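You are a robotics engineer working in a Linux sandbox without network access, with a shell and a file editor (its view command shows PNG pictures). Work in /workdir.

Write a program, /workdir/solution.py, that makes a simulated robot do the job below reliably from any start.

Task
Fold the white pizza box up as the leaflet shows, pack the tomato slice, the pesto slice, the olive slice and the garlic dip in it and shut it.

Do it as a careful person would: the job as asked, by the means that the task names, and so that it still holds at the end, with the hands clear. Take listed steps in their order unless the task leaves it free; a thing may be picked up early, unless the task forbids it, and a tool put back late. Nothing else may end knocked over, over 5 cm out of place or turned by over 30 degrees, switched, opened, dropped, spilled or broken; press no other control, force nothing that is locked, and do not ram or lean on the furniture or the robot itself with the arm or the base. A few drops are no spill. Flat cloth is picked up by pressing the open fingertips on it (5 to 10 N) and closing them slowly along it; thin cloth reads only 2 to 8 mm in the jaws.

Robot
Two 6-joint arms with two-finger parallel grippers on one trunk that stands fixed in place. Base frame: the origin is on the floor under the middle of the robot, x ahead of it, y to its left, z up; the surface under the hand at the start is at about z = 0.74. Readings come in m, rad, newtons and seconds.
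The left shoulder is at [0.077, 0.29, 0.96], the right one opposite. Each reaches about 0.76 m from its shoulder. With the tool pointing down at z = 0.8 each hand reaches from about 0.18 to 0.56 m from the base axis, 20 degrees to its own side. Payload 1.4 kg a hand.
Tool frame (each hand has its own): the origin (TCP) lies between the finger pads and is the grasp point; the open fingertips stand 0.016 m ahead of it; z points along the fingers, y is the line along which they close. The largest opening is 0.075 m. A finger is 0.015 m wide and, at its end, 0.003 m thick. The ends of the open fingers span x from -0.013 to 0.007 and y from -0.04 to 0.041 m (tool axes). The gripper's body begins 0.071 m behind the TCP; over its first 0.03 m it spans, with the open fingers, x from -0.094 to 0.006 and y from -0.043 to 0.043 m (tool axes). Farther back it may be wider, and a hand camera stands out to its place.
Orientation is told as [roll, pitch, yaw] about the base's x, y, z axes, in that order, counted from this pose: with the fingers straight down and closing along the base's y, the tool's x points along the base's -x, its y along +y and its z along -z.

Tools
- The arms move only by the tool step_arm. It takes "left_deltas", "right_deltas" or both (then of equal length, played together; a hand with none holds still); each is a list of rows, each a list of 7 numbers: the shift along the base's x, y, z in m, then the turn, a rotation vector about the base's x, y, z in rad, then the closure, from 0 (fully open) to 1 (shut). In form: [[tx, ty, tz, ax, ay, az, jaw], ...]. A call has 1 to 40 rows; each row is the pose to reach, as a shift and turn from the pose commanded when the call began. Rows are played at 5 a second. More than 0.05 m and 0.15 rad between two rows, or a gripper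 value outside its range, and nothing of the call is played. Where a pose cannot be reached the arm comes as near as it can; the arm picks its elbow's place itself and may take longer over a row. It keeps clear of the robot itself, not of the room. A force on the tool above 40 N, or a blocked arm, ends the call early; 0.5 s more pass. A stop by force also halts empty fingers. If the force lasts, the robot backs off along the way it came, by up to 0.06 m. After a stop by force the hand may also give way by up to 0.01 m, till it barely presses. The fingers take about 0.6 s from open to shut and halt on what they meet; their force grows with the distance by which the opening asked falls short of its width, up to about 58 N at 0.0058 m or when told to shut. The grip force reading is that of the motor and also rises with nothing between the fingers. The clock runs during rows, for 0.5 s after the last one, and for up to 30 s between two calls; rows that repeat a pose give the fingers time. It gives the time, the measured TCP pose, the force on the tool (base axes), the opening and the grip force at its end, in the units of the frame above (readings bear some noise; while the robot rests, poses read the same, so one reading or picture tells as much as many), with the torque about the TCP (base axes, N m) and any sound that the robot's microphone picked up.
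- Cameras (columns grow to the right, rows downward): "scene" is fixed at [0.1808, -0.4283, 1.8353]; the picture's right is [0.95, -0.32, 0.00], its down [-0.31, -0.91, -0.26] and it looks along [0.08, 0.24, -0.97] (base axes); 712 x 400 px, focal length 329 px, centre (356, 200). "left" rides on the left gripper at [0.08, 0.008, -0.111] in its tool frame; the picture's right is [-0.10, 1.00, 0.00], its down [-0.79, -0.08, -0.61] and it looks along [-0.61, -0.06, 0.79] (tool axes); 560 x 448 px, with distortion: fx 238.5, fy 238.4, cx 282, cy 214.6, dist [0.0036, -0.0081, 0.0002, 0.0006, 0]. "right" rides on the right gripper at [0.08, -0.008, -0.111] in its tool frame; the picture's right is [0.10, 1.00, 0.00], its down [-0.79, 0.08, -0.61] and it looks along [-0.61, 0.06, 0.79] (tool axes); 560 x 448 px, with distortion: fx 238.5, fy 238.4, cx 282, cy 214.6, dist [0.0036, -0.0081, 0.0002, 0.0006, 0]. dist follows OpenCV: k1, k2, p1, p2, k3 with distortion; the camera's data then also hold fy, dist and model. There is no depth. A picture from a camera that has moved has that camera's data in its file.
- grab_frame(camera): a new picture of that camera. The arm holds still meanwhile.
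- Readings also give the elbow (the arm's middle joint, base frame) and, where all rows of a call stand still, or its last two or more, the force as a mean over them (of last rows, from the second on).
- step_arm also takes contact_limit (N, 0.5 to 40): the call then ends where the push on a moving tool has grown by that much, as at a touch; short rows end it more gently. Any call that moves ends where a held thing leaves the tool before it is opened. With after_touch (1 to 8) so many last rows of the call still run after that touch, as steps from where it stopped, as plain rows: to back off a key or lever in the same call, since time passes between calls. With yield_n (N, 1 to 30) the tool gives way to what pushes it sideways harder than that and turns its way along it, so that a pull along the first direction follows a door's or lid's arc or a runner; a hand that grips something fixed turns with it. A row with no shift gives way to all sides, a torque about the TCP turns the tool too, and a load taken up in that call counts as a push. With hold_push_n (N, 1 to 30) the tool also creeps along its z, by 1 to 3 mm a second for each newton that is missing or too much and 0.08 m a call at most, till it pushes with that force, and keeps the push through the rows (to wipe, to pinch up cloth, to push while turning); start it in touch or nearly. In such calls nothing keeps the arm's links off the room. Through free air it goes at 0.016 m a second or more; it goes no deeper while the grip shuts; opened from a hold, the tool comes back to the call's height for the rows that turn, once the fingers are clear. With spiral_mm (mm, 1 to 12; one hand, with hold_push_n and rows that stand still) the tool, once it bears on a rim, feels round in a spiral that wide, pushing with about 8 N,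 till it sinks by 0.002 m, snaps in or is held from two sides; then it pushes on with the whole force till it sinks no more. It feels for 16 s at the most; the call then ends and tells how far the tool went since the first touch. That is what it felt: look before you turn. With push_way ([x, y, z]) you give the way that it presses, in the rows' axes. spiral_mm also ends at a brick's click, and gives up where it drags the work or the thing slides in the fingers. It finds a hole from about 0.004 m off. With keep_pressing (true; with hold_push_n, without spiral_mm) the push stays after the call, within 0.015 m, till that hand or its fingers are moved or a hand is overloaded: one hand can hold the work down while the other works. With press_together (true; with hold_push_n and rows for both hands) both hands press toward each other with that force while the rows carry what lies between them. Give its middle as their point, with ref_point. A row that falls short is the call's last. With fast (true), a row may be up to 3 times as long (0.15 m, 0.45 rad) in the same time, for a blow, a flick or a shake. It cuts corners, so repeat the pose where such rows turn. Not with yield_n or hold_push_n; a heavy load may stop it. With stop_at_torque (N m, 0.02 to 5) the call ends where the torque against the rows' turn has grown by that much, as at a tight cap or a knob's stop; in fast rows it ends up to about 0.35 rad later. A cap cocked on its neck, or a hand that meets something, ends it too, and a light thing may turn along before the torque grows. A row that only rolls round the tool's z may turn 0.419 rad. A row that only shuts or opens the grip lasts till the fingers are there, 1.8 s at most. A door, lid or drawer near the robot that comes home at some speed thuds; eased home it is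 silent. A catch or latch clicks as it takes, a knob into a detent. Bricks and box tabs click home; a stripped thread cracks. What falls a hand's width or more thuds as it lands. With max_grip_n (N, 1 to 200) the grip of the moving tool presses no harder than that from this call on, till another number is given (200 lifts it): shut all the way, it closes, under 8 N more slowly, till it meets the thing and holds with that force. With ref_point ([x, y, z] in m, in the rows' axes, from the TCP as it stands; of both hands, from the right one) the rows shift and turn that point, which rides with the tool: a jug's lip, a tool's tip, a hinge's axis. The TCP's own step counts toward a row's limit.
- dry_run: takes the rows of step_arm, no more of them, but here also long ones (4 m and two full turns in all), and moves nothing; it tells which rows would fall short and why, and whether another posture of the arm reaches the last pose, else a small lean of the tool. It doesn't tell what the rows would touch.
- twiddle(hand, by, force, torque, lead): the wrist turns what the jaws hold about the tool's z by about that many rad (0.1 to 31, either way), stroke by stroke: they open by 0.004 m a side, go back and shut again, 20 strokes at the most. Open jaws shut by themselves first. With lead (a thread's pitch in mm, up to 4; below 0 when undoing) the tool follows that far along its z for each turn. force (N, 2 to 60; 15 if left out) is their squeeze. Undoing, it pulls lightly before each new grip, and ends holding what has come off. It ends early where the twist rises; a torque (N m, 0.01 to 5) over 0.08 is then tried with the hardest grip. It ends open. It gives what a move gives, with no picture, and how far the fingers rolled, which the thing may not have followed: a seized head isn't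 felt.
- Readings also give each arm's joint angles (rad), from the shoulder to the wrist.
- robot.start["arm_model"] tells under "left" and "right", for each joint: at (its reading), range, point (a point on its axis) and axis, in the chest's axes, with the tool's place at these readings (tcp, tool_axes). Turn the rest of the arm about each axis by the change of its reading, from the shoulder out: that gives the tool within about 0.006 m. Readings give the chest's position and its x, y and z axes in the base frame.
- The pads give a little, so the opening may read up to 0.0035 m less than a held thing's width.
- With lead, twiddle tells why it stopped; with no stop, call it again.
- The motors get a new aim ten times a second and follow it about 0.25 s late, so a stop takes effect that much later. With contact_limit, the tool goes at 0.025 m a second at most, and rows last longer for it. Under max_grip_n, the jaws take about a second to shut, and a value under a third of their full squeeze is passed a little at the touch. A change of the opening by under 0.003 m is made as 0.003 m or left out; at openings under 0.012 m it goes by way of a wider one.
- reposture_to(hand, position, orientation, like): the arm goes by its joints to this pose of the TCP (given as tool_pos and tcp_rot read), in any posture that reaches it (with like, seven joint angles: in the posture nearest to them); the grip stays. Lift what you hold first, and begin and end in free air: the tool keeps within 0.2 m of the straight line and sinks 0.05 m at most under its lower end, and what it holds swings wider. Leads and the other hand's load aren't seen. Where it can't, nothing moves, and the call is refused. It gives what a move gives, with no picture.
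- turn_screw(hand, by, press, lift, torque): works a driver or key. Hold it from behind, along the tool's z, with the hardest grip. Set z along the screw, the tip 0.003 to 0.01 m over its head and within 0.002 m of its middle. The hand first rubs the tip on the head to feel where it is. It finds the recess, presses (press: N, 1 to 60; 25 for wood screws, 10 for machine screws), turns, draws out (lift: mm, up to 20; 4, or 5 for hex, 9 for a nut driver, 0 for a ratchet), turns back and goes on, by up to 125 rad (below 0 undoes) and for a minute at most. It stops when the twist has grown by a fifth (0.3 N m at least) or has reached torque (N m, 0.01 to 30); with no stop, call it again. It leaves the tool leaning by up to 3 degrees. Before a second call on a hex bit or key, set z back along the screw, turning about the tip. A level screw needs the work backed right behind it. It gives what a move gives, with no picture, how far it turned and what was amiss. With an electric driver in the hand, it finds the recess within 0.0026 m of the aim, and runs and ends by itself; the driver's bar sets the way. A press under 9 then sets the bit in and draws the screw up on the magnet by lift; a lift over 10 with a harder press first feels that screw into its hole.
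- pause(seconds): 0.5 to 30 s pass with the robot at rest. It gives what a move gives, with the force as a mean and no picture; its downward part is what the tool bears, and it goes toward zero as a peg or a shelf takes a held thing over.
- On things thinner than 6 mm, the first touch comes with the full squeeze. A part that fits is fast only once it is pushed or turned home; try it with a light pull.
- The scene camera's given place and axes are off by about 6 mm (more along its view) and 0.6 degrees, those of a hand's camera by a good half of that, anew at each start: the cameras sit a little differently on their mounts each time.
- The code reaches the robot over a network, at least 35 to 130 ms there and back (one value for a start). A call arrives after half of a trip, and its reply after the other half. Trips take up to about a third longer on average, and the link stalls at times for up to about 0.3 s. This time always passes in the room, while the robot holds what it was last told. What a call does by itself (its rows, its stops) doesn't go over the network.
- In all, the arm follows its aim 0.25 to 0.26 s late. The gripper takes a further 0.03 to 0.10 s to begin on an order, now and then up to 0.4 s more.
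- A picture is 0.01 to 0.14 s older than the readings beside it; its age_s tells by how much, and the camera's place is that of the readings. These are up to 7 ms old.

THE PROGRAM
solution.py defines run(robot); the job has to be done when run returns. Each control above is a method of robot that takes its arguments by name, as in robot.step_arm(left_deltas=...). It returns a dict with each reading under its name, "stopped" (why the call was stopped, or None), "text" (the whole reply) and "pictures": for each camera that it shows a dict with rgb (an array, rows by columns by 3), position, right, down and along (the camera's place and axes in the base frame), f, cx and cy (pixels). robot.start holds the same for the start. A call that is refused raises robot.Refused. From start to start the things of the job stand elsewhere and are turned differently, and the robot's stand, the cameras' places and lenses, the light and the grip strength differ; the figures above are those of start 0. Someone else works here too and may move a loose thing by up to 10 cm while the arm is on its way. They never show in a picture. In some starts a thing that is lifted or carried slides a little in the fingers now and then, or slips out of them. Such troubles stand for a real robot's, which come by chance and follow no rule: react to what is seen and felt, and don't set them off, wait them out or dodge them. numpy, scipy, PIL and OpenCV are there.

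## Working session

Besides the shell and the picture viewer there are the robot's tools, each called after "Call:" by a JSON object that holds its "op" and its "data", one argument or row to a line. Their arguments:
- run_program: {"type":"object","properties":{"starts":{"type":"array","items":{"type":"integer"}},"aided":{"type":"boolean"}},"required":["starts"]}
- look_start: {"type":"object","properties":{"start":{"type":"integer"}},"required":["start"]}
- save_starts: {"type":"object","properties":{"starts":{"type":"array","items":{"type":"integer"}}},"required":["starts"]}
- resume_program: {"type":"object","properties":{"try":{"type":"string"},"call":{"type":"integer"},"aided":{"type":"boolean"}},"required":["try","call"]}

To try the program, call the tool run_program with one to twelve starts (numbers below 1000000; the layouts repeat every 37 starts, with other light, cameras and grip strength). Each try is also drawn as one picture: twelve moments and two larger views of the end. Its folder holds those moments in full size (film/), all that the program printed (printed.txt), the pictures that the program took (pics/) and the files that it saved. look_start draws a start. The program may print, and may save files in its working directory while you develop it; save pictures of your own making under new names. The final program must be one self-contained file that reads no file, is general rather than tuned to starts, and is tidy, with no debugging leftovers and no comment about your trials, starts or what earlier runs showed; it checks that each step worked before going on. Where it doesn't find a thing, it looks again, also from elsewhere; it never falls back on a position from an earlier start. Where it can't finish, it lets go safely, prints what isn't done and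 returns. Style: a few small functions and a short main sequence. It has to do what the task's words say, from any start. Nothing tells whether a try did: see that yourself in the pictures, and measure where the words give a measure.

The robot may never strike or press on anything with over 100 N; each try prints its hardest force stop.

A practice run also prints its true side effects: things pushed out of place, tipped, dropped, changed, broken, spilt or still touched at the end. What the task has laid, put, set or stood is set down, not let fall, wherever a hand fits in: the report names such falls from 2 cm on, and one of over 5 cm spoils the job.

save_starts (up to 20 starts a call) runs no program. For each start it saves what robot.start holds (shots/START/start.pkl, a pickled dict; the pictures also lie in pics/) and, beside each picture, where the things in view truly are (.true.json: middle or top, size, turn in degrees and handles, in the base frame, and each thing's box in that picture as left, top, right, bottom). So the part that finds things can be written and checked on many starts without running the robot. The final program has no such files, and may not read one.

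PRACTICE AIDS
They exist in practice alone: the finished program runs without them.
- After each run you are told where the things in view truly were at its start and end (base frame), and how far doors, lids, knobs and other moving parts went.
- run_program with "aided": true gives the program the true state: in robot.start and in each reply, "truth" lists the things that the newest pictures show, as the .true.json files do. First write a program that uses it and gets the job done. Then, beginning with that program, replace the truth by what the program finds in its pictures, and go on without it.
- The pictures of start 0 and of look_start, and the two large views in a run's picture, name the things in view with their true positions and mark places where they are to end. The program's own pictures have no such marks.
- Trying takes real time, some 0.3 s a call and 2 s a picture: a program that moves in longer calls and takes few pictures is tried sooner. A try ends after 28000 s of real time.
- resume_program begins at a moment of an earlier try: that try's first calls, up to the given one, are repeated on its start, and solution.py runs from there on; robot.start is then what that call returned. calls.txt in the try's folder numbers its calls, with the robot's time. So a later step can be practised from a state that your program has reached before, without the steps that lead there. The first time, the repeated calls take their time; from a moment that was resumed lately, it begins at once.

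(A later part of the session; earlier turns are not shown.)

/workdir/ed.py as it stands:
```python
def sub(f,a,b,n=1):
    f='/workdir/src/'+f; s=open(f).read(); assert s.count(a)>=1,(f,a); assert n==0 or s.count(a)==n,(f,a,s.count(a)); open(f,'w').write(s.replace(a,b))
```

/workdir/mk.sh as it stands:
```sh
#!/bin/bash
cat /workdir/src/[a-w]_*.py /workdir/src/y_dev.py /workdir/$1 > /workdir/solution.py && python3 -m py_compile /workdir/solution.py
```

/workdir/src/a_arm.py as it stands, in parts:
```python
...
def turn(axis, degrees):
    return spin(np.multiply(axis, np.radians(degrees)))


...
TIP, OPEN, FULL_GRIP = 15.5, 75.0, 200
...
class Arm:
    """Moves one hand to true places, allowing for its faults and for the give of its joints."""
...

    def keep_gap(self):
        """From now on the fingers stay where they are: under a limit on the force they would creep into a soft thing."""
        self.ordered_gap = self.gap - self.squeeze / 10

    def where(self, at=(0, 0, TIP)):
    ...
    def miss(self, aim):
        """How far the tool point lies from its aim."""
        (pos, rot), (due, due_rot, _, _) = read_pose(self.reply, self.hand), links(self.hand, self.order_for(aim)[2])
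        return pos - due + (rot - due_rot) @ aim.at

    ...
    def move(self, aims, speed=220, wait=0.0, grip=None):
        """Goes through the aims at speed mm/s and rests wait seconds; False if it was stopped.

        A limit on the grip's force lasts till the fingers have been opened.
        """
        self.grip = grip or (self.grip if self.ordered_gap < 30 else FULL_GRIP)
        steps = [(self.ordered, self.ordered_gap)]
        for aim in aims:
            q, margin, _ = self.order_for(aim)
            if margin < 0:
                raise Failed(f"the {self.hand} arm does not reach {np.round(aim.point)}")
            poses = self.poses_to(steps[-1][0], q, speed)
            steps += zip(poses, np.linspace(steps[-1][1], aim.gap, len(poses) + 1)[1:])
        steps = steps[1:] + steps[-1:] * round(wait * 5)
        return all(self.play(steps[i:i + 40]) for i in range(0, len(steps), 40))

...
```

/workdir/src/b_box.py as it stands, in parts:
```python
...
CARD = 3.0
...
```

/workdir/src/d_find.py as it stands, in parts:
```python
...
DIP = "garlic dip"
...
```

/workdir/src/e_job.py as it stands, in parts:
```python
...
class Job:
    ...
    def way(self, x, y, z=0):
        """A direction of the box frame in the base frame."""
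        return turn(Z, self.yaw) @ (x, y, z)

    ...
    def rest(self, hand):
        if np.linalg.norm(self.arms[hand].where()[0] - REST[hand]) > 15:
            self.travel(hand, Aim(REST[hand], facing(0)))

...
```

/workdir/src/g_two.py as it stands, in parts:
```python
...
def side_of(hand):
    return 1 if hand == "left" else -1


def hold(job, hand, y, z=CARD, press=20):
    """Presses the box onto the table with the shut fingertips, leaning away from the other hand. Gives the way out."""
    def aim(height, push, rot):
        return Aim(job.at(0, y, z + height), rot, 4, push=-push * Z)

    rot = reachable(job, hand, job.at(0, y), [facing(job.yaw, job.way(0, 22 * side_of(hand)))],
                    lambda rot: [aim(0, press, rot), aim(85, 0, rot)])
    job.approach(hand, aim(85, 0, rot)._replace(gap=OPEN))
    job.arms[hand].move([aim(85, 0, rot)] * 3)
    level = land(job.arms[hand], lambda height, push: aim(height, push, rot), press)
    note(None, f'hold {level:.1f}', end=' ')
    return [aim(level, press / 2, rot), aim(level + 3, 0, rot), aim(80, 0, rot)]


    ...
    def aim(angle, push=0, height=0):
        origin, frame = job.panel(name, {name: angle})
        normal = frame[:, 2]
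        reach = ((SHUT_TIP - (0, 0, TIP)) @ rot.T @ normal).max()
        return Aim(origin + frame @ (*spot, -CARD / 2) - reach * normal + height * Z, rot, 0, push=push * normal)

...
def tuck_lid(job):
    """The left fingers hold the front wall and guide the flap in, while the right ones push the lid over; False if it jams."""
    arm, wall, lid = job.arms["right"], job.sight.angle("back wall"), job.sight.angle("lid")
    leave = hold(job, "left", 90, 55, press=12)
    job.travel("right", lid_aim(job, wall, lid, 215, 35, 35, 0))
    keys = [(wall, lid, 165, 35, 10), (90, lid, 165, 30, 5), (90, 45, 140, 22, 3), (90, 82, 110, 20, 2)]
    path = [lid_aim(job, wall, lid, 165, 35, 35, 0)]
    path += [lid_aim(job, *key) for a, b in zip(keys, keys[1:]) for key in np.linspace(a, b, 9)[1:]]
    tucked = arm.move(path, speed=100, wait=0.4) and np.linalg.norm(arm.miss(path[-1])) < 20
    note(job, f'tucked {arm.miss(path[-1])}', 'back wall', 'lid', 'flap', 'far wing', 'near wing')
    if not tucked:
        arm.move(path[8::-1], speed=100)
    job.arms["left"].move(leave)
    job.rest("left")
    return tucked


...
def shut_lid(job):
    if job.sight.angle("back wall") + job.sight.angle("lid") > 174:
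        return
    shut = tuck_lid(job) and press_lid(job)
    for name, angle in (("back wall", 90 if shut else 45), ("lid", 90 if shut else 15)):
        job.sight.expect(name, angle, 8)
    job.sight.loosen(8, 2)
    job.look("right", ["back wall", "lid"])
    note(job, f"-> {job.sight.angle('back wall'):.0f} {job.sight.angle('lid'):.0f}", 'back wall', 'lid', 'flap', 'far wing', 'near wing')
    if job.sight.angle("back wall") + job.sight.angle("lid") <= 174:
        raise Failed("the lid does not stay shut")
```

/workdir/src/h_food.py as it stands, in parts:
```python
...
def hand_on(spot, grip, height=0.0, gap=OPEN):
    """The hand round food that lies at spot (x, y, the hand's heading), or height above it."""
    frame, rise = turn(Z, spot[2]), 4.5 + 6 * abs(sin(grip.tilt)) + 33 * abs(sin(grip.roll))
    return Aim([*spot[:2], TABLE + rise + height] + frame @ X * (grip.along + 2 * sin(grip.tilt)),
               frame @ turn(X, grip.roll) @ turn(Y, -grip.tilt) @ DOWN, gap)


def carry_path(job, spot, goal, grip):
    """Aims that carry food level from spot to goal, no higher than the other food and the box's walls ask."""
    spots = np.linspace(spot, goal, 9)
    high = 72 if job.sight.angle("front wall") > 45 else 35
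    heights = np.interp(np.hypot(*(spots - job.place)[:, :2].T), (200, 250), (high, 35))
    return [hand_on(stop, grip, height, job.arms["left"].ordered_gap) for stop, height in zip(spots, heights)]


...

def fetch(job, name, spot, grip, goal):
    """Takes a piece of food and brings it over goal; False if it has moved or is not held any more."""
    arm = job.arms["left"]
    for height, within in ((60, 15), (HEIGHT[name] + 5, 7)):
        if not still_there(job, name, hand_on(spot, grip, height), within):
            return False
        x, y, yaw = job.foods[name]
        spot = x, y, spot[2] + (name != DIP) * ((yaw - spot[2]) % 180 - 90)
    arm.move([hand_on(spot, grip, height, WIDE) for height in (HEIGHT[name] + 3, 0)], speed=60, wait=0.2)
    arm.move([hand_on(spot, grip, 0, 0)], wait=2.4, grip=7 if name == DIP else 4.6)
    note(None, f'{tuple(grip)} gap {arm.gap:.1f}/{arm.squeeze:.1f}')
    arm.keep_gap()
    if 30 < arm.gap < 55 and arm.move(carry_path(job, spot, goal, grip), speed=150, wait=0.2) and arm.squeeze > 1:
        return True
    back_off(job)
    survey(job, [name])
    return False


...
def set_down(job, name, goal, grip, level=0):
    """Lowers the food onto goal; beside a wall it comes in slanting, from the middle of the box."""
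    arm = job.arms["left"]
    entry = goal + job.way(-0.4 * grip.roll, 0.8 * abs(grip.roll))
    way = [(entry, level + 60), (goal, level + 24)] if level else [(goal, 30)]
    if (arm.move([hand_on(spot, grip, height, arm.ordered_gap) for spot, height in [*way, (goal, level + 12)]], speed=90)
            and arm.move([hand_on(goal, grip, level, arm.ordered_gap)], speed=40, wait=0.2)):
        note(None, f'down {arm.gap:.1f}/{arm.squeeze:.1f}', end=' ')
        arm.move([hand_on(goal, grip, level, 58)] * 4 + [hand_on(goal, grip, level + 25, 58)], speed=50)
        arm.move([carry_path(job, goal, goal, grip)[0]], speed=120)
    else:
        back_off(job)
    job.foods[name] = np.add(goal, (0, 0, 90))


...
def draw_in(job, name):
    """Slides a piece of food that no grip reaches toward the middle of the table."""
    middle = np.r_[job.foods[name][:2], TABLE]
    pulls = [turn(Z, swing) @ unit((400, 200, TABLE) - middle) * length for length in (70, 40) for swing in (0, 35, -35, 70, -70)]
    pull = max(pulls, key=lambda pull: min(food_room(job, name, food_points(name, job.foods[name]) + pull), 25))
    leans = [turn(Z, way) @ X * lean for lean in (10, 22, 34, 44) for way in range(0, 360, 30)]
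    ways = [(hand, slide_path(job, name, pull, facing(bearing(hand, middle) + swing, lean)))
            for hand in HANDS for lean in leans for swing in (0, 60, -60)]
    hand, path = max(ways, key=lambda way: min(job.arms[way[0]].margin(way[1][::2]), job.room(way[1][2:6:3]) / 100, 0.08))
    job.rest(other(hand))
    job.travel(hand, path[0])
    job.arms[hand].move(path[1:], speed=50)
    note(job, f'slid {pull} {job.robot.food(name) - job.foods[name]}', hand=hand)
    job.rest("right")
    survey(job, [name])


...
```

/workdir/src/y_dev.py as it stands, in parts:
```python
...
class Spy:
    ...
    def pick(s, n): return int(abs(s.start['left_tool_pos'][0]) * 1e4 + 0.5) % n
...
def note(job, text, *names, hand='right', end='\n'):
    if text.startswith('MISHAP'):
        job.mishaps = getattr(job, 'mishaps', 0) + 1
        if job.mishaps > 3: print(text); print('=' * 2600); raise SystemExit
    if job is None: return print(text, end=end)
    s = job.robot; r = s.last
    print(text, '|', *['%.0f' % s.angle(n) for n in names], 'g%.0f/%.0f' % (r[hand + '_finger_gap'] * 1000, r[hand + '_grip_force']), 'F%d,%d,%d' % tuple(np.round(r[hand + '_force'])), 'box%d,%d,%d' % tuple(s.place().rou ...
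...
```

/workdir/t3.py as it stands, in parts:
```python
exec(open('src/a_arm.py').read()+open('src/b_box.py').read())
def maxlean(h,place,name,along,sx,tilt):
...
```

```bash
cd /workdir; for d in runs/080_*; do echo "## $d"; sed -n '/== go/,$p' $d/printed.txt | grep -v '^==' | sed -E 's/\[! [0-9]+ +([0-9]+) \(left hand\): LEFT\] /L\1 /g' | cut -c1-300; done
```

```text
## runs/080_start0
down 43.3/2.8 == go
gar 7 200 3: 50.0/10.3, 50.3/7.0, 50.0/10.3, 
gar 7 7 3: 50.3/7.3, 50.3/7.2, 50.3/7.0, 
tom 4.6 200 3: 42.5/4.2, 43.0/3.5, 42.5/4.1, 42.5/3.9, 42.9/3.5, 41.6/5.1, 
pes 4.6 4.6 3: none

oli 3.6 3.6 3: 43.8/2.4, 42.1/4.3, 41.7/5.0, 42.0/4.6, 40.1/5.8r U43.5/2.4, 41.6/3.8, 41.7/4.4, 41.8/3.6, 41.9/4.3, 
tom 4.6 200 -5: 42.5/3.9, 43.7/3.1, 39.6/6.3, 
## runs/080_start42
down 50.2/6.9 == go
gar 7 200 3: 50.0/9.8, 50.1/6.3, 50.1/7.1, 
gar 7 7 3: 50.0/11.1, 50.0/10.2, 50.2/6.6, 
tom 4.6 200 3: 43.4/3.3, 43.5/3.1, 42.1/4.7, 41.7/4.9, 40.0/7.6, 41.7/4.5, 
pes 4.6 4.6 3: 43.2/3.3, 41.8/4.3, 43.3/2.6, 41.7/5.0, 40.9/5.7r U44.4/2.5, 43.6/2.8, 43.0/3.2, 43.3/3.2, 43.5/2.5, 
oli 3.6 3.6 3: none

tom 4.6 200 -5: 43.0/3.6, 41.7/4.4, 43.2/3.4, 
## runs/080_start46
down 42.6/3.0 == go
gar 7 200 3: 50.2/8.9, 50.0/11.4, 50.2/7.8, 
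gar 7 7 3: 50.2/6.7, 50.2/7.5, 50.0/10.8, 
tom 4.6 200 3: 42.5/4.1, 42.8/3.5, 40.0/6.2, 42.2/3.3, 40.3/5.8, 42.5/3.3, 
pes 4.6 4.6 3: 43.2/3.5, 42.6/3.3, 43.0/3.6, 43.1/3.1, 43.3/2.9, 42.6/4.0, 40.9/6.7r U44.3/2.2, 42.7/3.5, 41.8/5.3, 
oli 3.6 3.6 3: 43.7/3.0, 42.1/4.4, 44.8/2.3, 43.8/2.6, 44.6/2.9, 41.4/4.7, 39.5/7.6r U43.0/2.9, 41.4/4.6, 43.3/2.2, 
tom 4.6 200 -5: 42.2/3.7, 40.3/5.3, 40.4/5.7, 
## runs/080_start47
down 45.2/7.3 == go
gar 7 200 3: 50.0/10.8, 50.0/11.5, 50.3/7.2, 
gar 7 7 3: 50.3/7.8, 50.3/7.0, 50.0/11.4, 
tom 4.6 200 3: 41.8/4.6, 43.7/2.9, 43.0/3.1, 41.5/5.3 U40.0/6.9, 41.5/4.7, 42.8/3.5, 
pes 4.6 4.6 3: 43.0/3.3, 41.5/5.4, 43.0/3.7, 42.5/3.7, 42.8/3.8, 43.0/3.3, 43.0/3.4, 43.2/2.9, 41.8/4.5, 
oli 3.6 3.6 3: 43.0/3.3, 42.3/4.7, 44.0/2.8, 42.3/4.3, 41.3/5.9r U44.7/2.4, 42.0/4.9, 42.3/4.0, 42.5/4.0, 41.5/5.3, 
tom 4.6 200 -5: 43.2/2.9, 43.0/3.3, 43.5/3.0, 
## runs/080_start54
down 49.4/46.4 == go
gar 7 200 3: 50.5/6.0 U49.4/0.1, 50.2/8.3, 50.5/5.7 U49.7/45.7, 
gar 7 7 3: 50.5/6.5, 50.5/8.3, 50.5/6.8, 
tom 4.6 200 3: 41.8/4.3, 41.6/4.5, 43.2/3.1, 41.8/4.1, 41.6/4.6, 43.2/3.5, 
pes 4.6 4.6 3: none

oli 3.6 3.6 3: 44.0/3.0, 42.4/3.9, 42.1/4.1, 44.3/2.6 U44.3/0.1, 43.2/4.3 U42.1/0.0, 40.5/5.6r U43.5/0.1, none

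tom 4.6 200 -5: 42.4/3.8, 37.8/5.9, 39.7/3.7, 
## runs/080_start8
down 42.5/3.7 == go
gar 7 200 3: 50.2/8.3, 50.2/6.9, 50.2/11.0, 
gar 7 7 3: 50.2/10.5, 50.2/6.4, 50.2/7.1, 
tom 4.6 200 3: 42.5/4.1, 43.4/3.3, 43.4/3.1, 42.5/4.4, 43.7/3.1, 43.1/3.0 U42.5/0.1, 
pes 4.6 4.6 3: 41.8/4.8, 43.1/3.6, 41.5/5.0, 40.9/6.5r U44.3/2.4, 43.4/3.0, 42.8/3.1, 41.5/5.6, 43.7/3.3, 40.9/6.4r U44.3/2.4, 
oli 3.6 3.6 3: 41.8/5.2, 42.2/4.5, 41.8/4.7, 41.8/5.1, 41.8/4.5, 40.6/6.4r U44.0/2.5, 40.9/5.6r U44.3/2.3, 42.8/3.5, 41.8/4.1, 
tom 4.6 200 -5: 36.0/5.8, 36.9/4.8, 36.6/5.4, 
```

```bash
cd /workdir; python3 - <<'E'
from ed import sub
sub('a_arm.py', '''    def keep_gap(self):
        """From now on the fingers stay where they are: under a limit on the force they would creep into a soft thing."""
        self.ordered_gap = self.gap - self.squeeze / 10
''', '''    def keep_gap(self, ease):
        """From now on the fingers stay where they are, or a step wider: told to shut they would creep into a soft thing."""
        self.ordered_gap = self.gap + 3.1 if ease else self.gap - self.squeeze / 10
''')
sub('a_arm.py', 'self.grip if self.ordered_gap < 30 else FULL_GRIP', 'self.grip if self.ordered_gap < 55 else FULL_GRIP')
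sub('h_food.py', '''    arm.keep_gap()
    if 30 < arm.gap < 55 and arm.move(carry_path(job, spot, goal, grip), speed=150, wait=0.2) and arm.squeeze > 1:
        return True
''', '''    arm.keep_gap(ease=name != DIP and arm.gap < 40.2 and arm.squeeze > 5.5)
    if 30 < arm.gap < 55 and carry(arm, carry_path(job, spot, goal, grip), 150):
        return True
''')
sub('h_food.py', '''def fetch(job, name, spot, grip, goal):''', '''def carry(arm, aims, speed):
    """Moves the hand with its fingers as they are; False if it is stopped or holds nothing."""
    return (arm.squeeze > 1 and arm.move([aim._replace(gap=arm.ordered_gap) for aim in aims], speed=speed, wait=0.2)
            and arm.squeeze > 1)


def fetch(job, name, spot, grip, goal):''')
sub('h_food.py', '''    if (arm.move([hand_on(spot, grip, height, arm.ordered_gap) for spot, height in [*way, (goal, level + 12)]], speed=90)
            and arm.move([hand_on(goal, grip, level, arm.ordered_gap)], speed=40, wait=0.2)):
        note(None, f'down {arm.gap:.1f}/{arm.squeeze:.1f}', end=' ')
        arm.move([hand_on(goal, grip, level, 58)] * 4 + [hand_on(goal, grip, level + 25, 58)], speed=50)
''', '''    if (carry(arm, [hand_on(spot, grip, height) for spot, height in [*way, (goal, level + 14)]], 90)
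            and carry(arm, [hand_on(goal, grip, level + 3)], 40)):
        note(None, f'down {arm.gap:.1f}/{arm.squeeze:.1f}', end=' ')
        arm.move([hand_on(goal, grip, level + 3, 58)] * 4 + [hand_on(goal, grip, level + 25, 58)], speed=50)
''')
sub('h_food.py', '''    """Lowers the food onto goal; beside a wall it comes in slanting, from the middle of the box."""''',
 '''    """Lowers the food onto goal, without pressing it down; beside a wall it comes in slanting, from the middle of the box."""''')
sub('g_two.py', 'def hold(job, hand, y, z=CARD, press=20):', 'def hold(job, hand, y, z=CARD, press=20, lean=22):')
sub('g_two.py', 'job.way(0, 22 * side_of(hand))', 'job.way(0, lean * side_of(hand))')
sub('g_two.py', "note(None, f'hold {level:.1f}', end=' ')", "note(None, f'hold {level:.1f} {job.arms[hand].miss(aim(level, press, rot)) @ turn(Z, job.yaw)}', end=' ')")
sub('g_two.py', '''    leave = hold(job, "left", 90, 55, press=12)
''', '''    job.rest("right")
    leave = hold(job, "left", 90.5, 55, press=12, lean=26)
''')
sub('g_two.py', '(("back wall", 90 if shut else 45), ("lid", 90 if shut else 15))', '(("back wall", 90 if shut else 20), ("lid", 90 if shut else 45))')
E
grep -n "ordered_gap\|carry_path" src/h_food.py
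```

```text
77:def carry_path(job, spot, goal, grip):
82:    return [hand_on(stop, grip, height, job.arms["left"].ordered_gap) for stop, height in zip(spots, heights)]
99:                 if job.arms["left"].margin(carry_path(job, spot, goal, grip) + [hand_on(goal, grip)]) > 0.04), None)
104:    return (arm.squeeze > 1 and arm.move([aim._replace(gap=arm.ordered_gap) for aim in aims], speed=speed, wait=0.2)
120:    if 30 < arm.gap < 55 and carry(arm, carry_path(job, spot, goal, grip), 150):
142:        arm.move([carry_path(job, goal, goal, grip)[0]], speed=120)
233:                job.approach("left", carry_path(job, over, over, grip)[0])
235:                job.arms["left"].move(carry_path(job, over, spot, grip), speed=150)
```

```bash
cd /workdir; python3 - <<'E'
from ed import sub
sub('h_food.py', '''    return (arm.squeeze > 1 and arm.move([aim._replace(gap=arm.ordered_gap) for aim in aims], speed=speed, wait=0.2)
            and arm.squeeze > 1)
''', '''    aims = [aim._replace(gap=arm.ordered_gap) for aim in aims]
    return arm.squeeze > 0.7 and arm.move(aims, speed=speed, wait=0.2) and arm.squeeze > 0.7
''')
E
cat x0.py; cat > x6.py <<'E'
_tuck, _move = tuck_lid, Arm.move
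def tuck_lid(job):
    if job.robot.pick(4) or getattr(job, 'jammed', 0): return _tuck(job)
    job.jammed = 1; print('FORCED JAM', end=' ')
    def move(self, aims, **kw):
        if len(aims) == 25 and self.hand == 'right': _move(self, aims[:21], **kw); return False
        return _move(self, aims, **kw)
    Arm.move = move
    try: return _tuck(job)
    finally: Arm.move = _move
E
sed -i "s/print('=' \* 2600)/print('=' * 2100)/g" src/y_dev.py; ./mk.sh x6.py; python3 smoke.py; cat smoke.py | head -30; cat final.py
```

```text
smoke ok
import runpy,pickle
class Stop(BaseException): pass
class R:
    Refused=KeyError; start=pickle.load(open('/workdir/shots/0/start.pkl','rb'))
    def pause(s,**k): raise Stop
try: runpy.run_path('/workdir/solution.py')['run'](R())
except Stop: print('smoke ok')
import glob,re,py_compile
src=''.join(open(f).read() for f in sorted(glob.glob('/workdir/src/[a-w]_*.py')))
src=''.join(l for l in src.splitlines(True) if not re.match(r'\s*(note|save)\(',l) and not l.rstrip().endswith('# dev'))
src=src.replace('except Failed as mishap:','except Failed:')
open('/workdir/solution.py','w').write(src); py_compile.compile('/workdir/solution.py',doraise=True)
print(len(src.splitlines()),'lines; longest',max(map(len,src.splitlines())))
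```

```bash
cd /workdir; sed -i "s/print('=' \* 2100)/print('=' * 2600)/g" src/y_dev.py; ./mk.sh x6.py; python3 smoke.py
```

```text
smoke ok
```

Call:
{"op": "run_program", "data": {
  "starts": [38,39,40,41,44,48,49,53,14,47,43,54],
  "aided": true
}}

```text
start 38: the program ran to its end; ended at 1417 s after 554 calls; force stops 4, the hardest at 49 N; side effects: slice box flap is still touched; picture: runs/081_start38/film.png
truly, at the start (base frame, m): white pizza box middle [0.375, -0.07, 0.741], turned 166.0 degrees; tomato slice middle [0.257, 0.181, 0.749], turned 94.0 degrees; white pizza box inside top [0.375, -0.072, 0.743], turned 166.0 degrees; pesto slice middle [0.425, 0.394, 0.749], turned -91.0 degrees; olive slice middle [0.442, 0.195, 0.749], turned 54.0 degrees; garlic dip middle [0.54, 0.325, 0.751], turned 80.0 degrees; white pizza box right side middle [0.261, -0.041, 0.741], turned to 0.0 degrees (shut 90.0, open 0.0); white pizza box right front ear middle [0.291, 0.078, 0.741], turned to -0.0 degrees (shut 90.0, open 0.0); white pizza box front wall middle [0.406, 0.05, 0.741], turned to -0.0 degrees (shut 90.0, open 0.0); white pizza box right back ear middle [0.231, -0.16, 0.741], turned to 0.0 degrees (shut 90.0, open 0.0); white pizza box wall top middle [0.413, 0.079, 0.741], turned to -0.0 degrees (shut 90.0, open 0.0); white pizza box inner wall middle [0.42, 0.107, 0.741], turned to -0.0 degrees (shut 90.0, open 0.0); white pizza box back wall middle [0.345, -0.19, 0.741], turned to -0.0 degrees (shut 90.0, open 0.0); white pizza box left side middle [0.49, -0.099, 0.741], turned to 0.0 degrees (shut 90.0, open 0.0); white pizza box left front ear middle [0.52, 0.02, 0.741], turned to -0.0 degrees (shut 90.0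, open 0.0); white pizza box right lid wing middle [0.211, -0.281, 0.741], turned to 0.0 degrees (shut 90.0, open 0.0)
truly, at the end (base frame, m): white pizza box middle [0.375, -0.091, 0.741], turned 175.0 degrees; tomato slice middle [0.428, -0.12, 0.752], turned -5.0 degrees; white pizza box inside top [0.375, -0.093, 0.743], turned 175.0 degrees; pesto slice middle [0.318, -0.102, 0.752], turned 178.0 degrees; olive slice middle [0.376, -0.07, 0.752], turned -4.0 degrees; garlic dip middle [0.371, -0.162, 0.754], turned 43.0 degrees; white pizza box lid flap middle [0.366, -0.192, 0.922], turned to 82.9 degrees (shut 90.0, open 0.0); white pizza box right lid wing middle [0.277, -0.199, 0.833], turned to 86.1 degrees (shut 90.0, open 0.0); white pizza box lid middle [0.364, -0.227, 0.832], turned to 98.1 degrees (shut 90.0, open 0.0); white pizza box left lid wing middle [0.451, -0.213, 0.833], turned to 92.0 degrees (shut 90.0, open 0.0); white pizza box right back ear middle [0.305, -0.179, 0.768], turned to 89.8 degrees (shut 90.0, open 0.0); white pizza box back wall middle [0.365, -0.214, 0.741], turned to -0.0 degrees (shut 90.0, open 0.0); white pizza box left back ear middle [0.43, -0.19, 0.768], turned to 88.6 degrees (shut 90.0, open 0.0); white pizza box right side middle [0.283, -0.083, 0.768], turned to 89.0 degrees (shut 90.0, open 0.0); white pizza box left side middle [0.466, -0.098, 0.768], turned to 89.0 degrees (shut 90.0, open 0.0); white pizza box wall top middle [0.383, 0.002, 0.795], turned to 87.2 degrees (shut 90.0, open 0.0)
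truly, parts that move: white pizza box right side turns from 90 (shut) to 0 (open) degrees: 0 at the start, 0 to 142.5 on the way, 89 at the end; white pizza box right front ear turns from 90 (shut) to 0 (open) degrees: -0 at the start, -13.3 to 145.4 on the way, 89.6 at the end; white pizza box front wall turns from 90 (shut) to 0 (open) degrees: -0 at the start, -0.1 to 90.5 on the way, 89.5 at the end; white pizza box right back ear turns from 90 (shut) to 0 (open) degrees: 0 at the start, -13.5 to 151 on the way, 89.8 at the end; white pizza box wall top turns from 90 (shut) to 0 (open) degrees: -0 at the start, -0 to 89.2 on the way, 87.2 at the end; white pizza box inner wall turns from 90 (shut) to 0 (open) degrees: -0 at the start, -0 to 120.8 on the way, 91.9 at the end; white pizza box back wall turns from 90 (shut) to 0 (open) degrees: -0 at the start, -0.3 to 39.7 on the way, -0 at the end; white pizza box left side turns from 90 (shut) to 0 (open) degrees: 0 at the start, 0 to 140.3 on the way, 89 at the end
==================================================================================================================================================================================================================================================================================================================================================================================================================================================================================================================================================================================================================================================================================================================================================================================================================================================================================================================================================================================================================================================================================================================================================================================================================================================================================================================================================================================================================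=================================================================================================================================================================================================================================================================================================================================================================================================================================================================================================================================================================================================================================================================================================================================================================================================================================================================================================================================================================================================================================================================================================================================================================================

start 39: the program ran to its end; ended at 1529 s after 600 calls; force stops 0; side effects: none; picture: runs/081_start39/film.png
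truly, at the start (base frame, m): white pizza box middle [0.484, -0.202, 0.741], turned -170.0 degrees; tomato slice middle [0.285, 0.128, 0.749], turned -71.0 degrees; white pizza box inside top [0.484, -0.203, 0.743], turned -170.0 degrees; pesto slice middle [0.27, 0.331, 0.749], turned -4.0 degrees; olive slice middle [0.465, 0.114, 0.749], turned -107.0 degrees; garlic dip middle [0.409, 0.288, 0.751], turned -3.0 degrees; white pizza box right front ear middle [0.347, -0.101, 0.741], turned to -0.0 degrees (shut 90.0, open 0.0); white pizza box front wall middle [0.464, -0.08, 0.741], turned to -0.0 degrees (shut 90.0, open 0.0); white pizza box wall top middle [0.459, -0.051, 0.741], turned to -0.0 degrees (shut 90.0, open 0.0); white pizza box right side middle [0.368, -0.222, 0.741], turned to 0.0 degrees (shut 90.0, open 0.0); white pizza box inner wall middle [0.454, -0.022, 0.741], turned to -0.0 degrees (shut 90.0, open 0.0); white pizza box left front ear middle [0.58, -0.061, 0.741], turned to -0.0 degrees (shut 90.0, open 0.0); white pizza box right back ear middle [0.388, -0.342, 0.741], turned to 0.0 degrees (shut 90.0, open 0.0); white pizza box left side middle [0.601, -0.182, 0.741], turned to 0.0 degrees (shut 90.0, open 0.0); white pizza box back wall middle [0.505, -0.323, 0.741], turned to -0.0 degrees (shut 90.0, open 0.0); white pizza box left back ear middle [0.621, -0.303, 0.741], turned to 0.0 degrees (shut 90.0, open 0.0)
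truly, at the end (base frame, m): white pizza box middle [0.4, -0.086, 0.741], turned -177.0 degrees; tomato slice middle [0.456, -0.108, 0.752], turned -176.0 degrees; white pizza box inside top [0.4, -0.087, 0.743], turned -177.0 degrees; pesto slice middle [0.345, -0.115, 0.752], turned 4.0 degrees; olive slice middle [0.398, -0.063, 0.752], turned -176.0 degrees; garlic dip middle [0.402, -0.155, 0.754], turned -47.0 degrees; white pizza box right back ear middle [0.343, -0.182, 0.768], turned to 91.7 degrees (shut 90.0, open 0.0); white pizza box back wall middle [0.405, -0.182, 0.768], turned to 90.5 degrees (shut 90.0, open 0.0); white pizza box left back ear middle [0.467, -0.173, 0.768], turned to 93.3 degrees (shut 90.0, open 0.0); white pizza box right lid wing middle [0.312, -0.093, 0.77], turned to 88.1 degrees (shut 90.0, open 0.0); white pizza box right side middle [0.308, -0.091, 0.768], turned to 89.5 degrees (shut 90.0, open 0.0); white pizza box lid middle [0.4, -0.09, 0.791], turned to 91.6 degrees (shut 90.0, open 0.0); white pizza box wall top middle [0.394, 0.008, 0.795], turned to 79.0 degrees (shut 90.0, open 0.0); white pizza box right front ear middle [0.332, 0.004, 0.768], turned to 89.6 degrees (shut 90.0, open 0.0); white pizza box front wall middle [0.394, 0.011, 0.768], turned to 89.6 degrees (shut 90.0, open 0.0); white pizza box inner wall middle [0.394, 0.004, 0.77], turned to 100.1 degrees (shut 90.0, open 0.0)
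truly, parts that move: white pizza box right front ear turns from 90 (shut) to 0 (open) degrees: -0 at the start, -27.8 to 145.7 on the way, 89.6 at the end; white pizza box front wall turns from 90 (shut) to 0 (open) degrees: -0 at the start, -0.1 to 90.6 on the way, 89.6 at the end; white pizza box wall top turns from 90 (shut) to 0 (open) degrees: -0 at the start, -0.1 to 81.1 on the way, 79 at the end; white pizza box right side turns from 90 (shut) to 0 (open) degrees: 0 at the start, 0 to 148.2 on the way, 89.5 at the end; white pizza box inner wall turns from 90 (shut) to 0 (open) degrees: -0 at the start, -0 to 126.6 on the way, 100.1 at the end; white pizza box left front ear turns from 90 (shut) to 0 (open) degrees: -0 at the start, -15.3 to 147.2 on the way, 89.6 at the end; white pizza box right back ear turns from 90 (shut) to 0 (open) degrees: 0 at the start, -28 to 144.6 on the way, 91.7 at the end; white pizza box left side turns from 90 (shut) to 0 (open) degrees: 0 at the start, 0 to 143.4 on the way, 89.6 at the end
====================================================================================================================================================================================================================================================================================================================================================================================================================================================================================================================================================================================================================================================================================================================================================================================================================================================================================================================================================================================================================================================================================================================================================================================================================================================================================================================================================================================================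===============================================================================================================================================================================================================================================================================================================================================================================================================================================================================================================================================================================================================================================================================================================================================================================================================================================================================================================================================================================================================================================================================================================================================================================================

start 40: the program ran to its end; ended at 1818 s after 694 calls; force stops 2, the hardest at 46 N; side effects: none; picture: runs/081_start40/film.png
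truly, at the start (base frame, m): white pizza box middle [0.371, -0.167, 0.741], turned 173.0 degrees; tomato slice middle [0.384, 0.117, 0.749], turned 44.0 degrees; white pizza box inside top [0.371, -0.169, 0.743], turned 173.0 degrees; pesto slice middle [0.499, 0.233, 0.749], turned 179.0 degrees; olive slice middle [0.355, 0.332, 0.749], turned -27.0 degrees; garlic dip middle [0.623, 0.24, 0.751], turned -133.0 degrees; white pizza box right front ear middle [0.268, -0.032, 0.741], turned to -0.0 degrees (shut 90.0, open 0.0); white pizza box right side middle [0.254, -0.153, 0.741], turned to -0.0 degrees (shut 90.0, open 0.0); white pizza box front wall middle [0.386, -0.045, 0.741], turned to -0.0 degrees (shut 90.0, open 0.0); white pizza box wall top middle [0.389, -0.015, 0.741], turned to -0.0 degrees (shut 90.0, open 0.0); white pizza box inner wall middle [0.393, 0.014, 0.741], turned to -0.0 degrees (shut 90.0, open 0.0); white pizza box right back ear middle [0.24, -0.275, 0.741], turned to 0.0 degrees (shut 90.0, open 0.0); white pizza box left front ear middle [0.503, -0.059, 0.741], turned to -0.0 degrees (shut 90.0, open 0.0); white pizza box back wall middle [0.357, -0.29, 0.741], turned to -0.0 degrees (shut 90.0, open 0.0); white pizza box left side middle [0.489, -0.181, 0.741], turned to 0.0 degrees (shut 90.0, open 0.0); white pizza box left back ear middle [0.474, -0.303, 0.741], turned to 0.0 degrees (shut 90.0, open 0.0)
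truly, at the end (base frame, m): white pizza box middle [0.392, -0.087, 0.741], turned -176.0 degrees; tomato slice middle [0.452, -0.106, 0.752], turned 1.0 degrees; white pizza box inside top [0.392, -0.089, 0.743], turned -176.0 degrees; pesto slice middle [0.338, -0.111, 0.752], turned -174.0 degrees; olive slice middle [0.392, -0.069, 0.752], turned -176.0 degrees; garlic dip middle [0.397, -0.157, 0.754], turned -164.0 degrees; white pizza box lid middle [0.405, -0.283, 0.834], turned to 40.6 degrees (shut 90.0, open 0.0); white pizza box right lid wing middle [0.317, -0.273, 0.848], turned to 89.7 degrees (shut 90.0, open 0.0); white pizza box lid flap middle [0.407, -0.315, 0.925], turned to 85.0 degrees (shut 90.0, open 0.0); white pizza box left lid wing middle [0.492, -0.262, 0.848], turned to 86.5 degrees (shut 90.0, open 0.0); white pizza box right back ear middle [0.336, -0.186, 0.768], turned to 87.4 degrees (shut 90.0, open 0.0); white pizza box left back ear middle [0.461, -0.177, 0.768], turned to 88.2 degrees (shut 90.0, open 0.0); white pizza box back wall middle [0.4, -0.209, 0.749], turned to 16.9 degrees (shut 90.0, open 0.0); white pizza box right side middle [0.301, -0.093, 0.768], turned to 89.1 degrees (shut 90.0, open 0.0); white pizza box left side middle [0.484, -0.081, 0.768], turned to 89.8 degrees (shut 90.0, open 0.0); white pizza box wall top middle [0.386, 0.006, 0.795], turned to 85.6 degrees (shut 90.0, open 0.0)
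truly, parts that move: white pizza box right front ear turns from 90 (shut) to 0 (open) degrees: -0 at the start, -25.5 to 145.2 on the way, 89.6 at the end; white pizza box right side turns from 90 (shut) to 0 (open) degrees: -0 at the start, -0 to 147.1 on the way, 89.1 at the end; white pizza box front wall turns from 90 (shut) to 0 (open) degrees: -0 at the start, -0.1 to 90.5 on the way, 89.5 at the end; white pizza box wall top turns from 90 (shut) to 0 (open) degrees: -0 at the start, -0.1 to 88.9 on the way, 85.6 at the end; white pizza box inner wall turns from 90 (shut) to 0 (open) degrees: -0 at the start, -0 to 125.6 on the way, 93.6 at the end; white pizza box right back ear turns from 90 (shut) to 0 (open) degrees: 0 at the start, -25.9 to 147.3 on the way, 87.4 at the end; white pizza box left front ear turns from 90 (shut) to 0 (open) degrees: -0 at the start, -12 to 147 on the way, 89.6 at the end; white pizza box back wall turns from 90 (shut) to 0 (open) degrees: -0 at the start, -0.3 to 50.7 on the way, 16.9 at the end
================================================================================================================================================================================================================================================================================================================================================================================================================================================================================================================================================================================================================================================================================================================================================================================================================================================================================================================================================================================================================================================================================================================================================================================================================================================================================================================================================================================================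===================================================================================================================================================================================================================================================================================================================================================================================================================================================================================================================================================================================================================================================================================================================================================================================================================================================================================================================================================================================================================================================================================================================================================================================================

start 41: the program ran to its end; ended at 1345 s after 536 calls; force stops 1, the hardest at 40 N; side effects: none; picture: runs/081_start41/film.png
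truly, at the start (base frame, m): white pizza box middle [0.393, -0.185, 0.741], turned -149.0 degrees; tomato slice middle [0.492, 0.042, 0.749], turned -101.0 degrees; white pizza box inside top [0.394, -0.187, 0.743], turned -149.0 degrees; pesto slice middle [0.406, 0.303, 0.749], turned -42.0 degrees; olive slice middle [0.609, 0.149, 0.749], turned -101.0 degrees; garlic dip middle [0.36, 0.176, 0.751], turned 168.0 degrees; white pizza box front wall middle [0.33, -0.079, 0.741], turned to -0.0 degrees (shut 90.0, open 0.0); white pizza box wall top middle [0.315, -0.054, 0.741], turned to -0.0 degrees (shut 90.0, open 0.0); white pizza box right front ear middle [0.229, -0.14, 0.741], turned to -0.0 degrees (shut 90.0, open 0.0); white pizza box inner wall middle [0.3, -0.028, 0.741], turned to 0.0 degrees (shut 90.0, open 0.0); white pizza box right side middle [0.291, -0.246, 0.741], turned to 0.0 degrees (shut 90.0, open 0.0); white pizza box left front ear middle [0.432, -0.02, 0.741], turned to -0.0 degrees (shut 90.0, open 0.0); white pizza box left side middle [0.495, -0.125, 0.741], turned to 0.0 degrees (shut 90.0, open 0.0); white pizza box back wall middle [0.456, -0.292, 0.741], turned to -0.0 degrees (shut 90.0, open 0.0); white pizza box right back ear middle [0.354, -0.351, 0.741], turned to 0.0 degrees (shut 90.0, open 0.0); white pizza box left back ear middle [0.557, -0.231, 0.741], turned to 0.0 degrees (shut 90.0, open 0.0)
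truly, at the end (base frame, m): white pizza box middle [0.386, -0.09, 0.741], turned -177.0 degrees; tomato slice middle [0.4, 0.254, 0.749], turned -168.0 degrees; white pizza box inside top [0.386, -0.092, 0.743], turned -177.0 degrees; pesto slice middle [0.321, 0.253, 0.749], turned -168.0 degrees; olive slice middle [0.555, 0.249, 0.749], turned -168.0 degrees; garlic dip middle [0.476, 0.252, 0.751], turned 150.0 degrees; white pizza box wall top middle [0.38, 0.003, 0.795], turned to 88.5 degrees (shut 90.0, open 0.0); white pizza box inner wall middle [0.381, -0.001, 0.769], turned to 90.7 degrees (shut 90.0, open 0.0); white pizza box right front ear middle [0.318, -0.001, 0.768], turned to 89.6 degrees (shut 90.0, open 0.0); white pizza box front wall middle [0.38, 0.006, 0.768], turned to 89.5 degrees (shut 90.0, open 0.0); white pizza box right side middle [0.294, -0.096, 0.768], turned to 89.2 degrees (shut 90.0, open 0.0); white pizza box left side middle [0.478, -0.085, 0.768], turned to 89.2 degrees (shut 90.0, open 0.0); white pizza box right back ear middle [0.297, -0.218, 0.768], turned to -8.1 degrees (shut 90.0, open 0.0); white pizza box back wall middle [0.393, -0.213, 0.742], turned to 0.1 degrees (shut 90.0, open 0.0); white pizza box left back ear middle [0.485, -0.207, 0.768], turned to 0.2 degrees (shut 90.0, open 0.0); white pizza box lid middle [0.4, -0.331, 0.742], turned to -0.2 degrees (shut 90.0, open 0.0)
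truly, parts that move: white pizza box front wall turns from 90 (shut) to 0 (open) degrees: -0 at the start, -0.1 to 90.3 on the way, 89.5 at the end; white pizza box wall top turns from 90 (shut) to 0 (open) degrees: -0 at the start, -0.1 to 97 on the way, 88.5 at the end; white pizza box right front ear turns from 90 (shut) to 0 (open) degrees: -0 at the start, -24.2 to 143.8 on the way, 89.6 at the end; white pizza box inner wall turns from 90 (shut) to 0 (open) degrees: 0 at the start, 0 to 109.5 on the way, 90.7 at the end; white pizza box right side turns from 90 (shut) to 0 (open) degrees: 0 at the start, 0 to 146.7 on the way, 89.2 at the end; white pizza box left front ear turns from 90 (shut) to 0 (open) degrees: -0 at the start, -13.8 to 150.4 on the way, 89.6 at the end; white pizza box left side turns from 90 (shut) to 0 (open) degrees: 0 at the start, 0 to 142.7 on the way, 89.2 at the end; white pizza box back wall turns from 90 (shut) to 0 (open) degrees: -0 at the start, -1.2 to 0.7 on the way, 0.1 at the end
=============================================================================================================================================================================================================================================================================================================================================================================================================================================================================================================================================================================================================================================================================================================================================================================================================================================================================================================================================================================================================================================================================================================================================================================================================================================================================================================================================================================================================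======================================================================================================================================================================================================================================================================================================================================================================================================================================================================================================================================================================================================================================================================================================================================================================================================================================================================================================================================================================================================================================================================================================================================================================================

start 44: the program ran to its end; ended at 1575 s after 624 calls; force stops 2, the hardest at 40 N; side effects: none; picture: runs/081_start44/film.png
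truly, at the start (base frame, m): white pizza box middle [0.476, -0.342, 0.741], turned 174.0 degrees; tomato slice middle [0.375, 0.003, 0.749], turned -10.0 degrees; white pizza box inside top [0.476, -0.344, 0.743], turned 174.0 degrees; pesto slice middle [0.335, 0.165, 0.749], turned 8.0 degrees; olive slice middle [0.501, -0.019, 0.749], turned -14.0 degrees; garlic dip middle [0.255, -0.034, 0.751], turned 45.0 degrees; white pizza box right side middle [0.359, -0.33, 0.741], turned to 0.0 degrees (shut 90.0, open 0.0); white pizza box right front ear middle [0.371, -0.208, 0.741], turned to -0.0 degrees (shut 90.0, open 0.0); white pizza box right back ear middle [0.347, -0.452, 0.741], turned to 0.0 degrees (shut 90.0, open 0.0); white pizza box front wall middle [0.488, -0.219, 0.741], turned to -0.0 degrees (shut 90.0, open 0.0); white pizza box wall top middle [0.491, -0.189, 0.741], turned to -0.0 degrees (shut 90.0, open 0.0); white pizza box inner wall middle [0.494, -0.16, 0.741], turned to -0.0 degrees (shut 90.0, open 0.0); white pizza box back wall middle [0.464, -0.465, 0.741], turned to -0.0 degrees (shut 90.0, open 0.0); white pizza box right lid wing middle [0.345, -0.575, 0.741], turned to 0.0 degrees (shut 90.0, open 0.0); white pizza box left side middle [0.594, -0.354, 0.741], turned to 0.0 degrees (shut 90.0, open 0.0); white pizza box left front ear middle [0.606, -0.232, 0.741], turned to -0.0 degrees (shut 90.0, open 0.0)
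truly, at the end (base frame, m): white pizza box middle [0.376, -0.093, 0.741], turned -179.0 degrees; tomato slice middle [0.433, -0.117, 0.752], turned 2.0 degrees; white pizza box inside top [0.376, -0.095, 0.743], turned -179.0 degrees; pesto slice middle [0.322, -0.123, 0.752], turned 2.0 degrees; olive slice middle [0.377, -0.07, 0.752], turned 2.0 degrees; garlic dip middle [0.379, -0.16, 0.754], turned 31.0 degrees; white pizza box right back ear middle [0.316, -0.188, 0.768], turned to 89.4 degrees (shut 90.0, open 0.0); white pizza box back wall middle [0.378, -0.191, 0.768], turned to 87.5 degrees (shut 90.0, open 0.0); white pizza box left back ear middle [0.441, -0.185, 0.768], turned to 89.4 degrees (shut 90.0, open 0.0); white pizza box right lid wing middle [0.289, -0.098, 0.776], turned to 88.0 degrees (shut 90.0, open 0.0); white pizza box lid middle [0.376, -0.101, 0.797], turned to 90.9 degrees (shut 90.0, open 0.0); white pizza box right side middle [0.285, -0.095, 0.768], turned to 89.5 degrees (shut 90.0, open 0.0); white pizza box wall top middle [0.374, 0.0, 0.795], turned to 87.7 degrees (shut 90.0, open 0.0); white pizza box right front ear middle [0.312, -0.001, 0.768], turned to 89.6 degrees (shut 90.0, open 0.0); white pizza box front wall middle [0.374, 0.004, 0.768], turned to 89.5 degrees (shut 90.0, open 0.0); white pizza box lid flap middle [0.374, -0.008, 0.777], turned to 88.5 degrees (shut 90.0, open 0.0)
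truly, parts that move: white pizza box right side turns from 90 (shut) to 0 (open) degrees: 0 at the start, 0 to 148.4 on the way, 89.5 at the end; white pizza box right front ear turns from 90 (shut) to 0 (open) degrees: -0 at the start, -28.3 to 149.4 on the way, 89.6 at the end; white pizza box right back ear turns from 90 (shut) to 0 (open) degrees: 0 at the start, -28.7 to 146.2 on the way, 89.4 at the end; white pizza box front wall turns from 90 (shut) to 0 (open) degrees: -0 at the start, -0.1 to 90.5 on the way, 89.5 at the end; white pizza box wall top turns from 90 (shut) to 0 (open) degrees: -0 at the start, -0.1 to 89.4 on the way, 87.7 at the end; white pizza box inner wall turns from 90 (shut) to 0 (open) degrees: -0 at the start, -0.1 to 127.8 on the way, 91.5 at the end; white pizza box back wall turns from 90 (shut) to 0 (open) degrees: -0 at the start, -0.3 to 87.5 on the way, 87.5 at the end; white pizza box right lid wing turns from 90 (shut) to 0 (open) degrees: 0 at the start, 0 to 147.5 on the way, 88 at the end
===================================================================================================================================================================================================================================================================================================================================================================================================================================================================================================================================================================================================================================================================================================================================================================================================================================================================================================================================================================================================================================================================================================================================================================================================================================================================================================================================================================================================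================================================================================================================================================================================================================================================================================================================================================================================================================================================================================================================================================================================================================================================================================================================================================================================================================================================================================================================================================================================================================================================================================================================================================================================================

start 48: the program ran to its end; ended at 1806 s after 684 calls; force stops 1, the hardest at 53 N; side effects: none; picture: runs/081_start48/film.png
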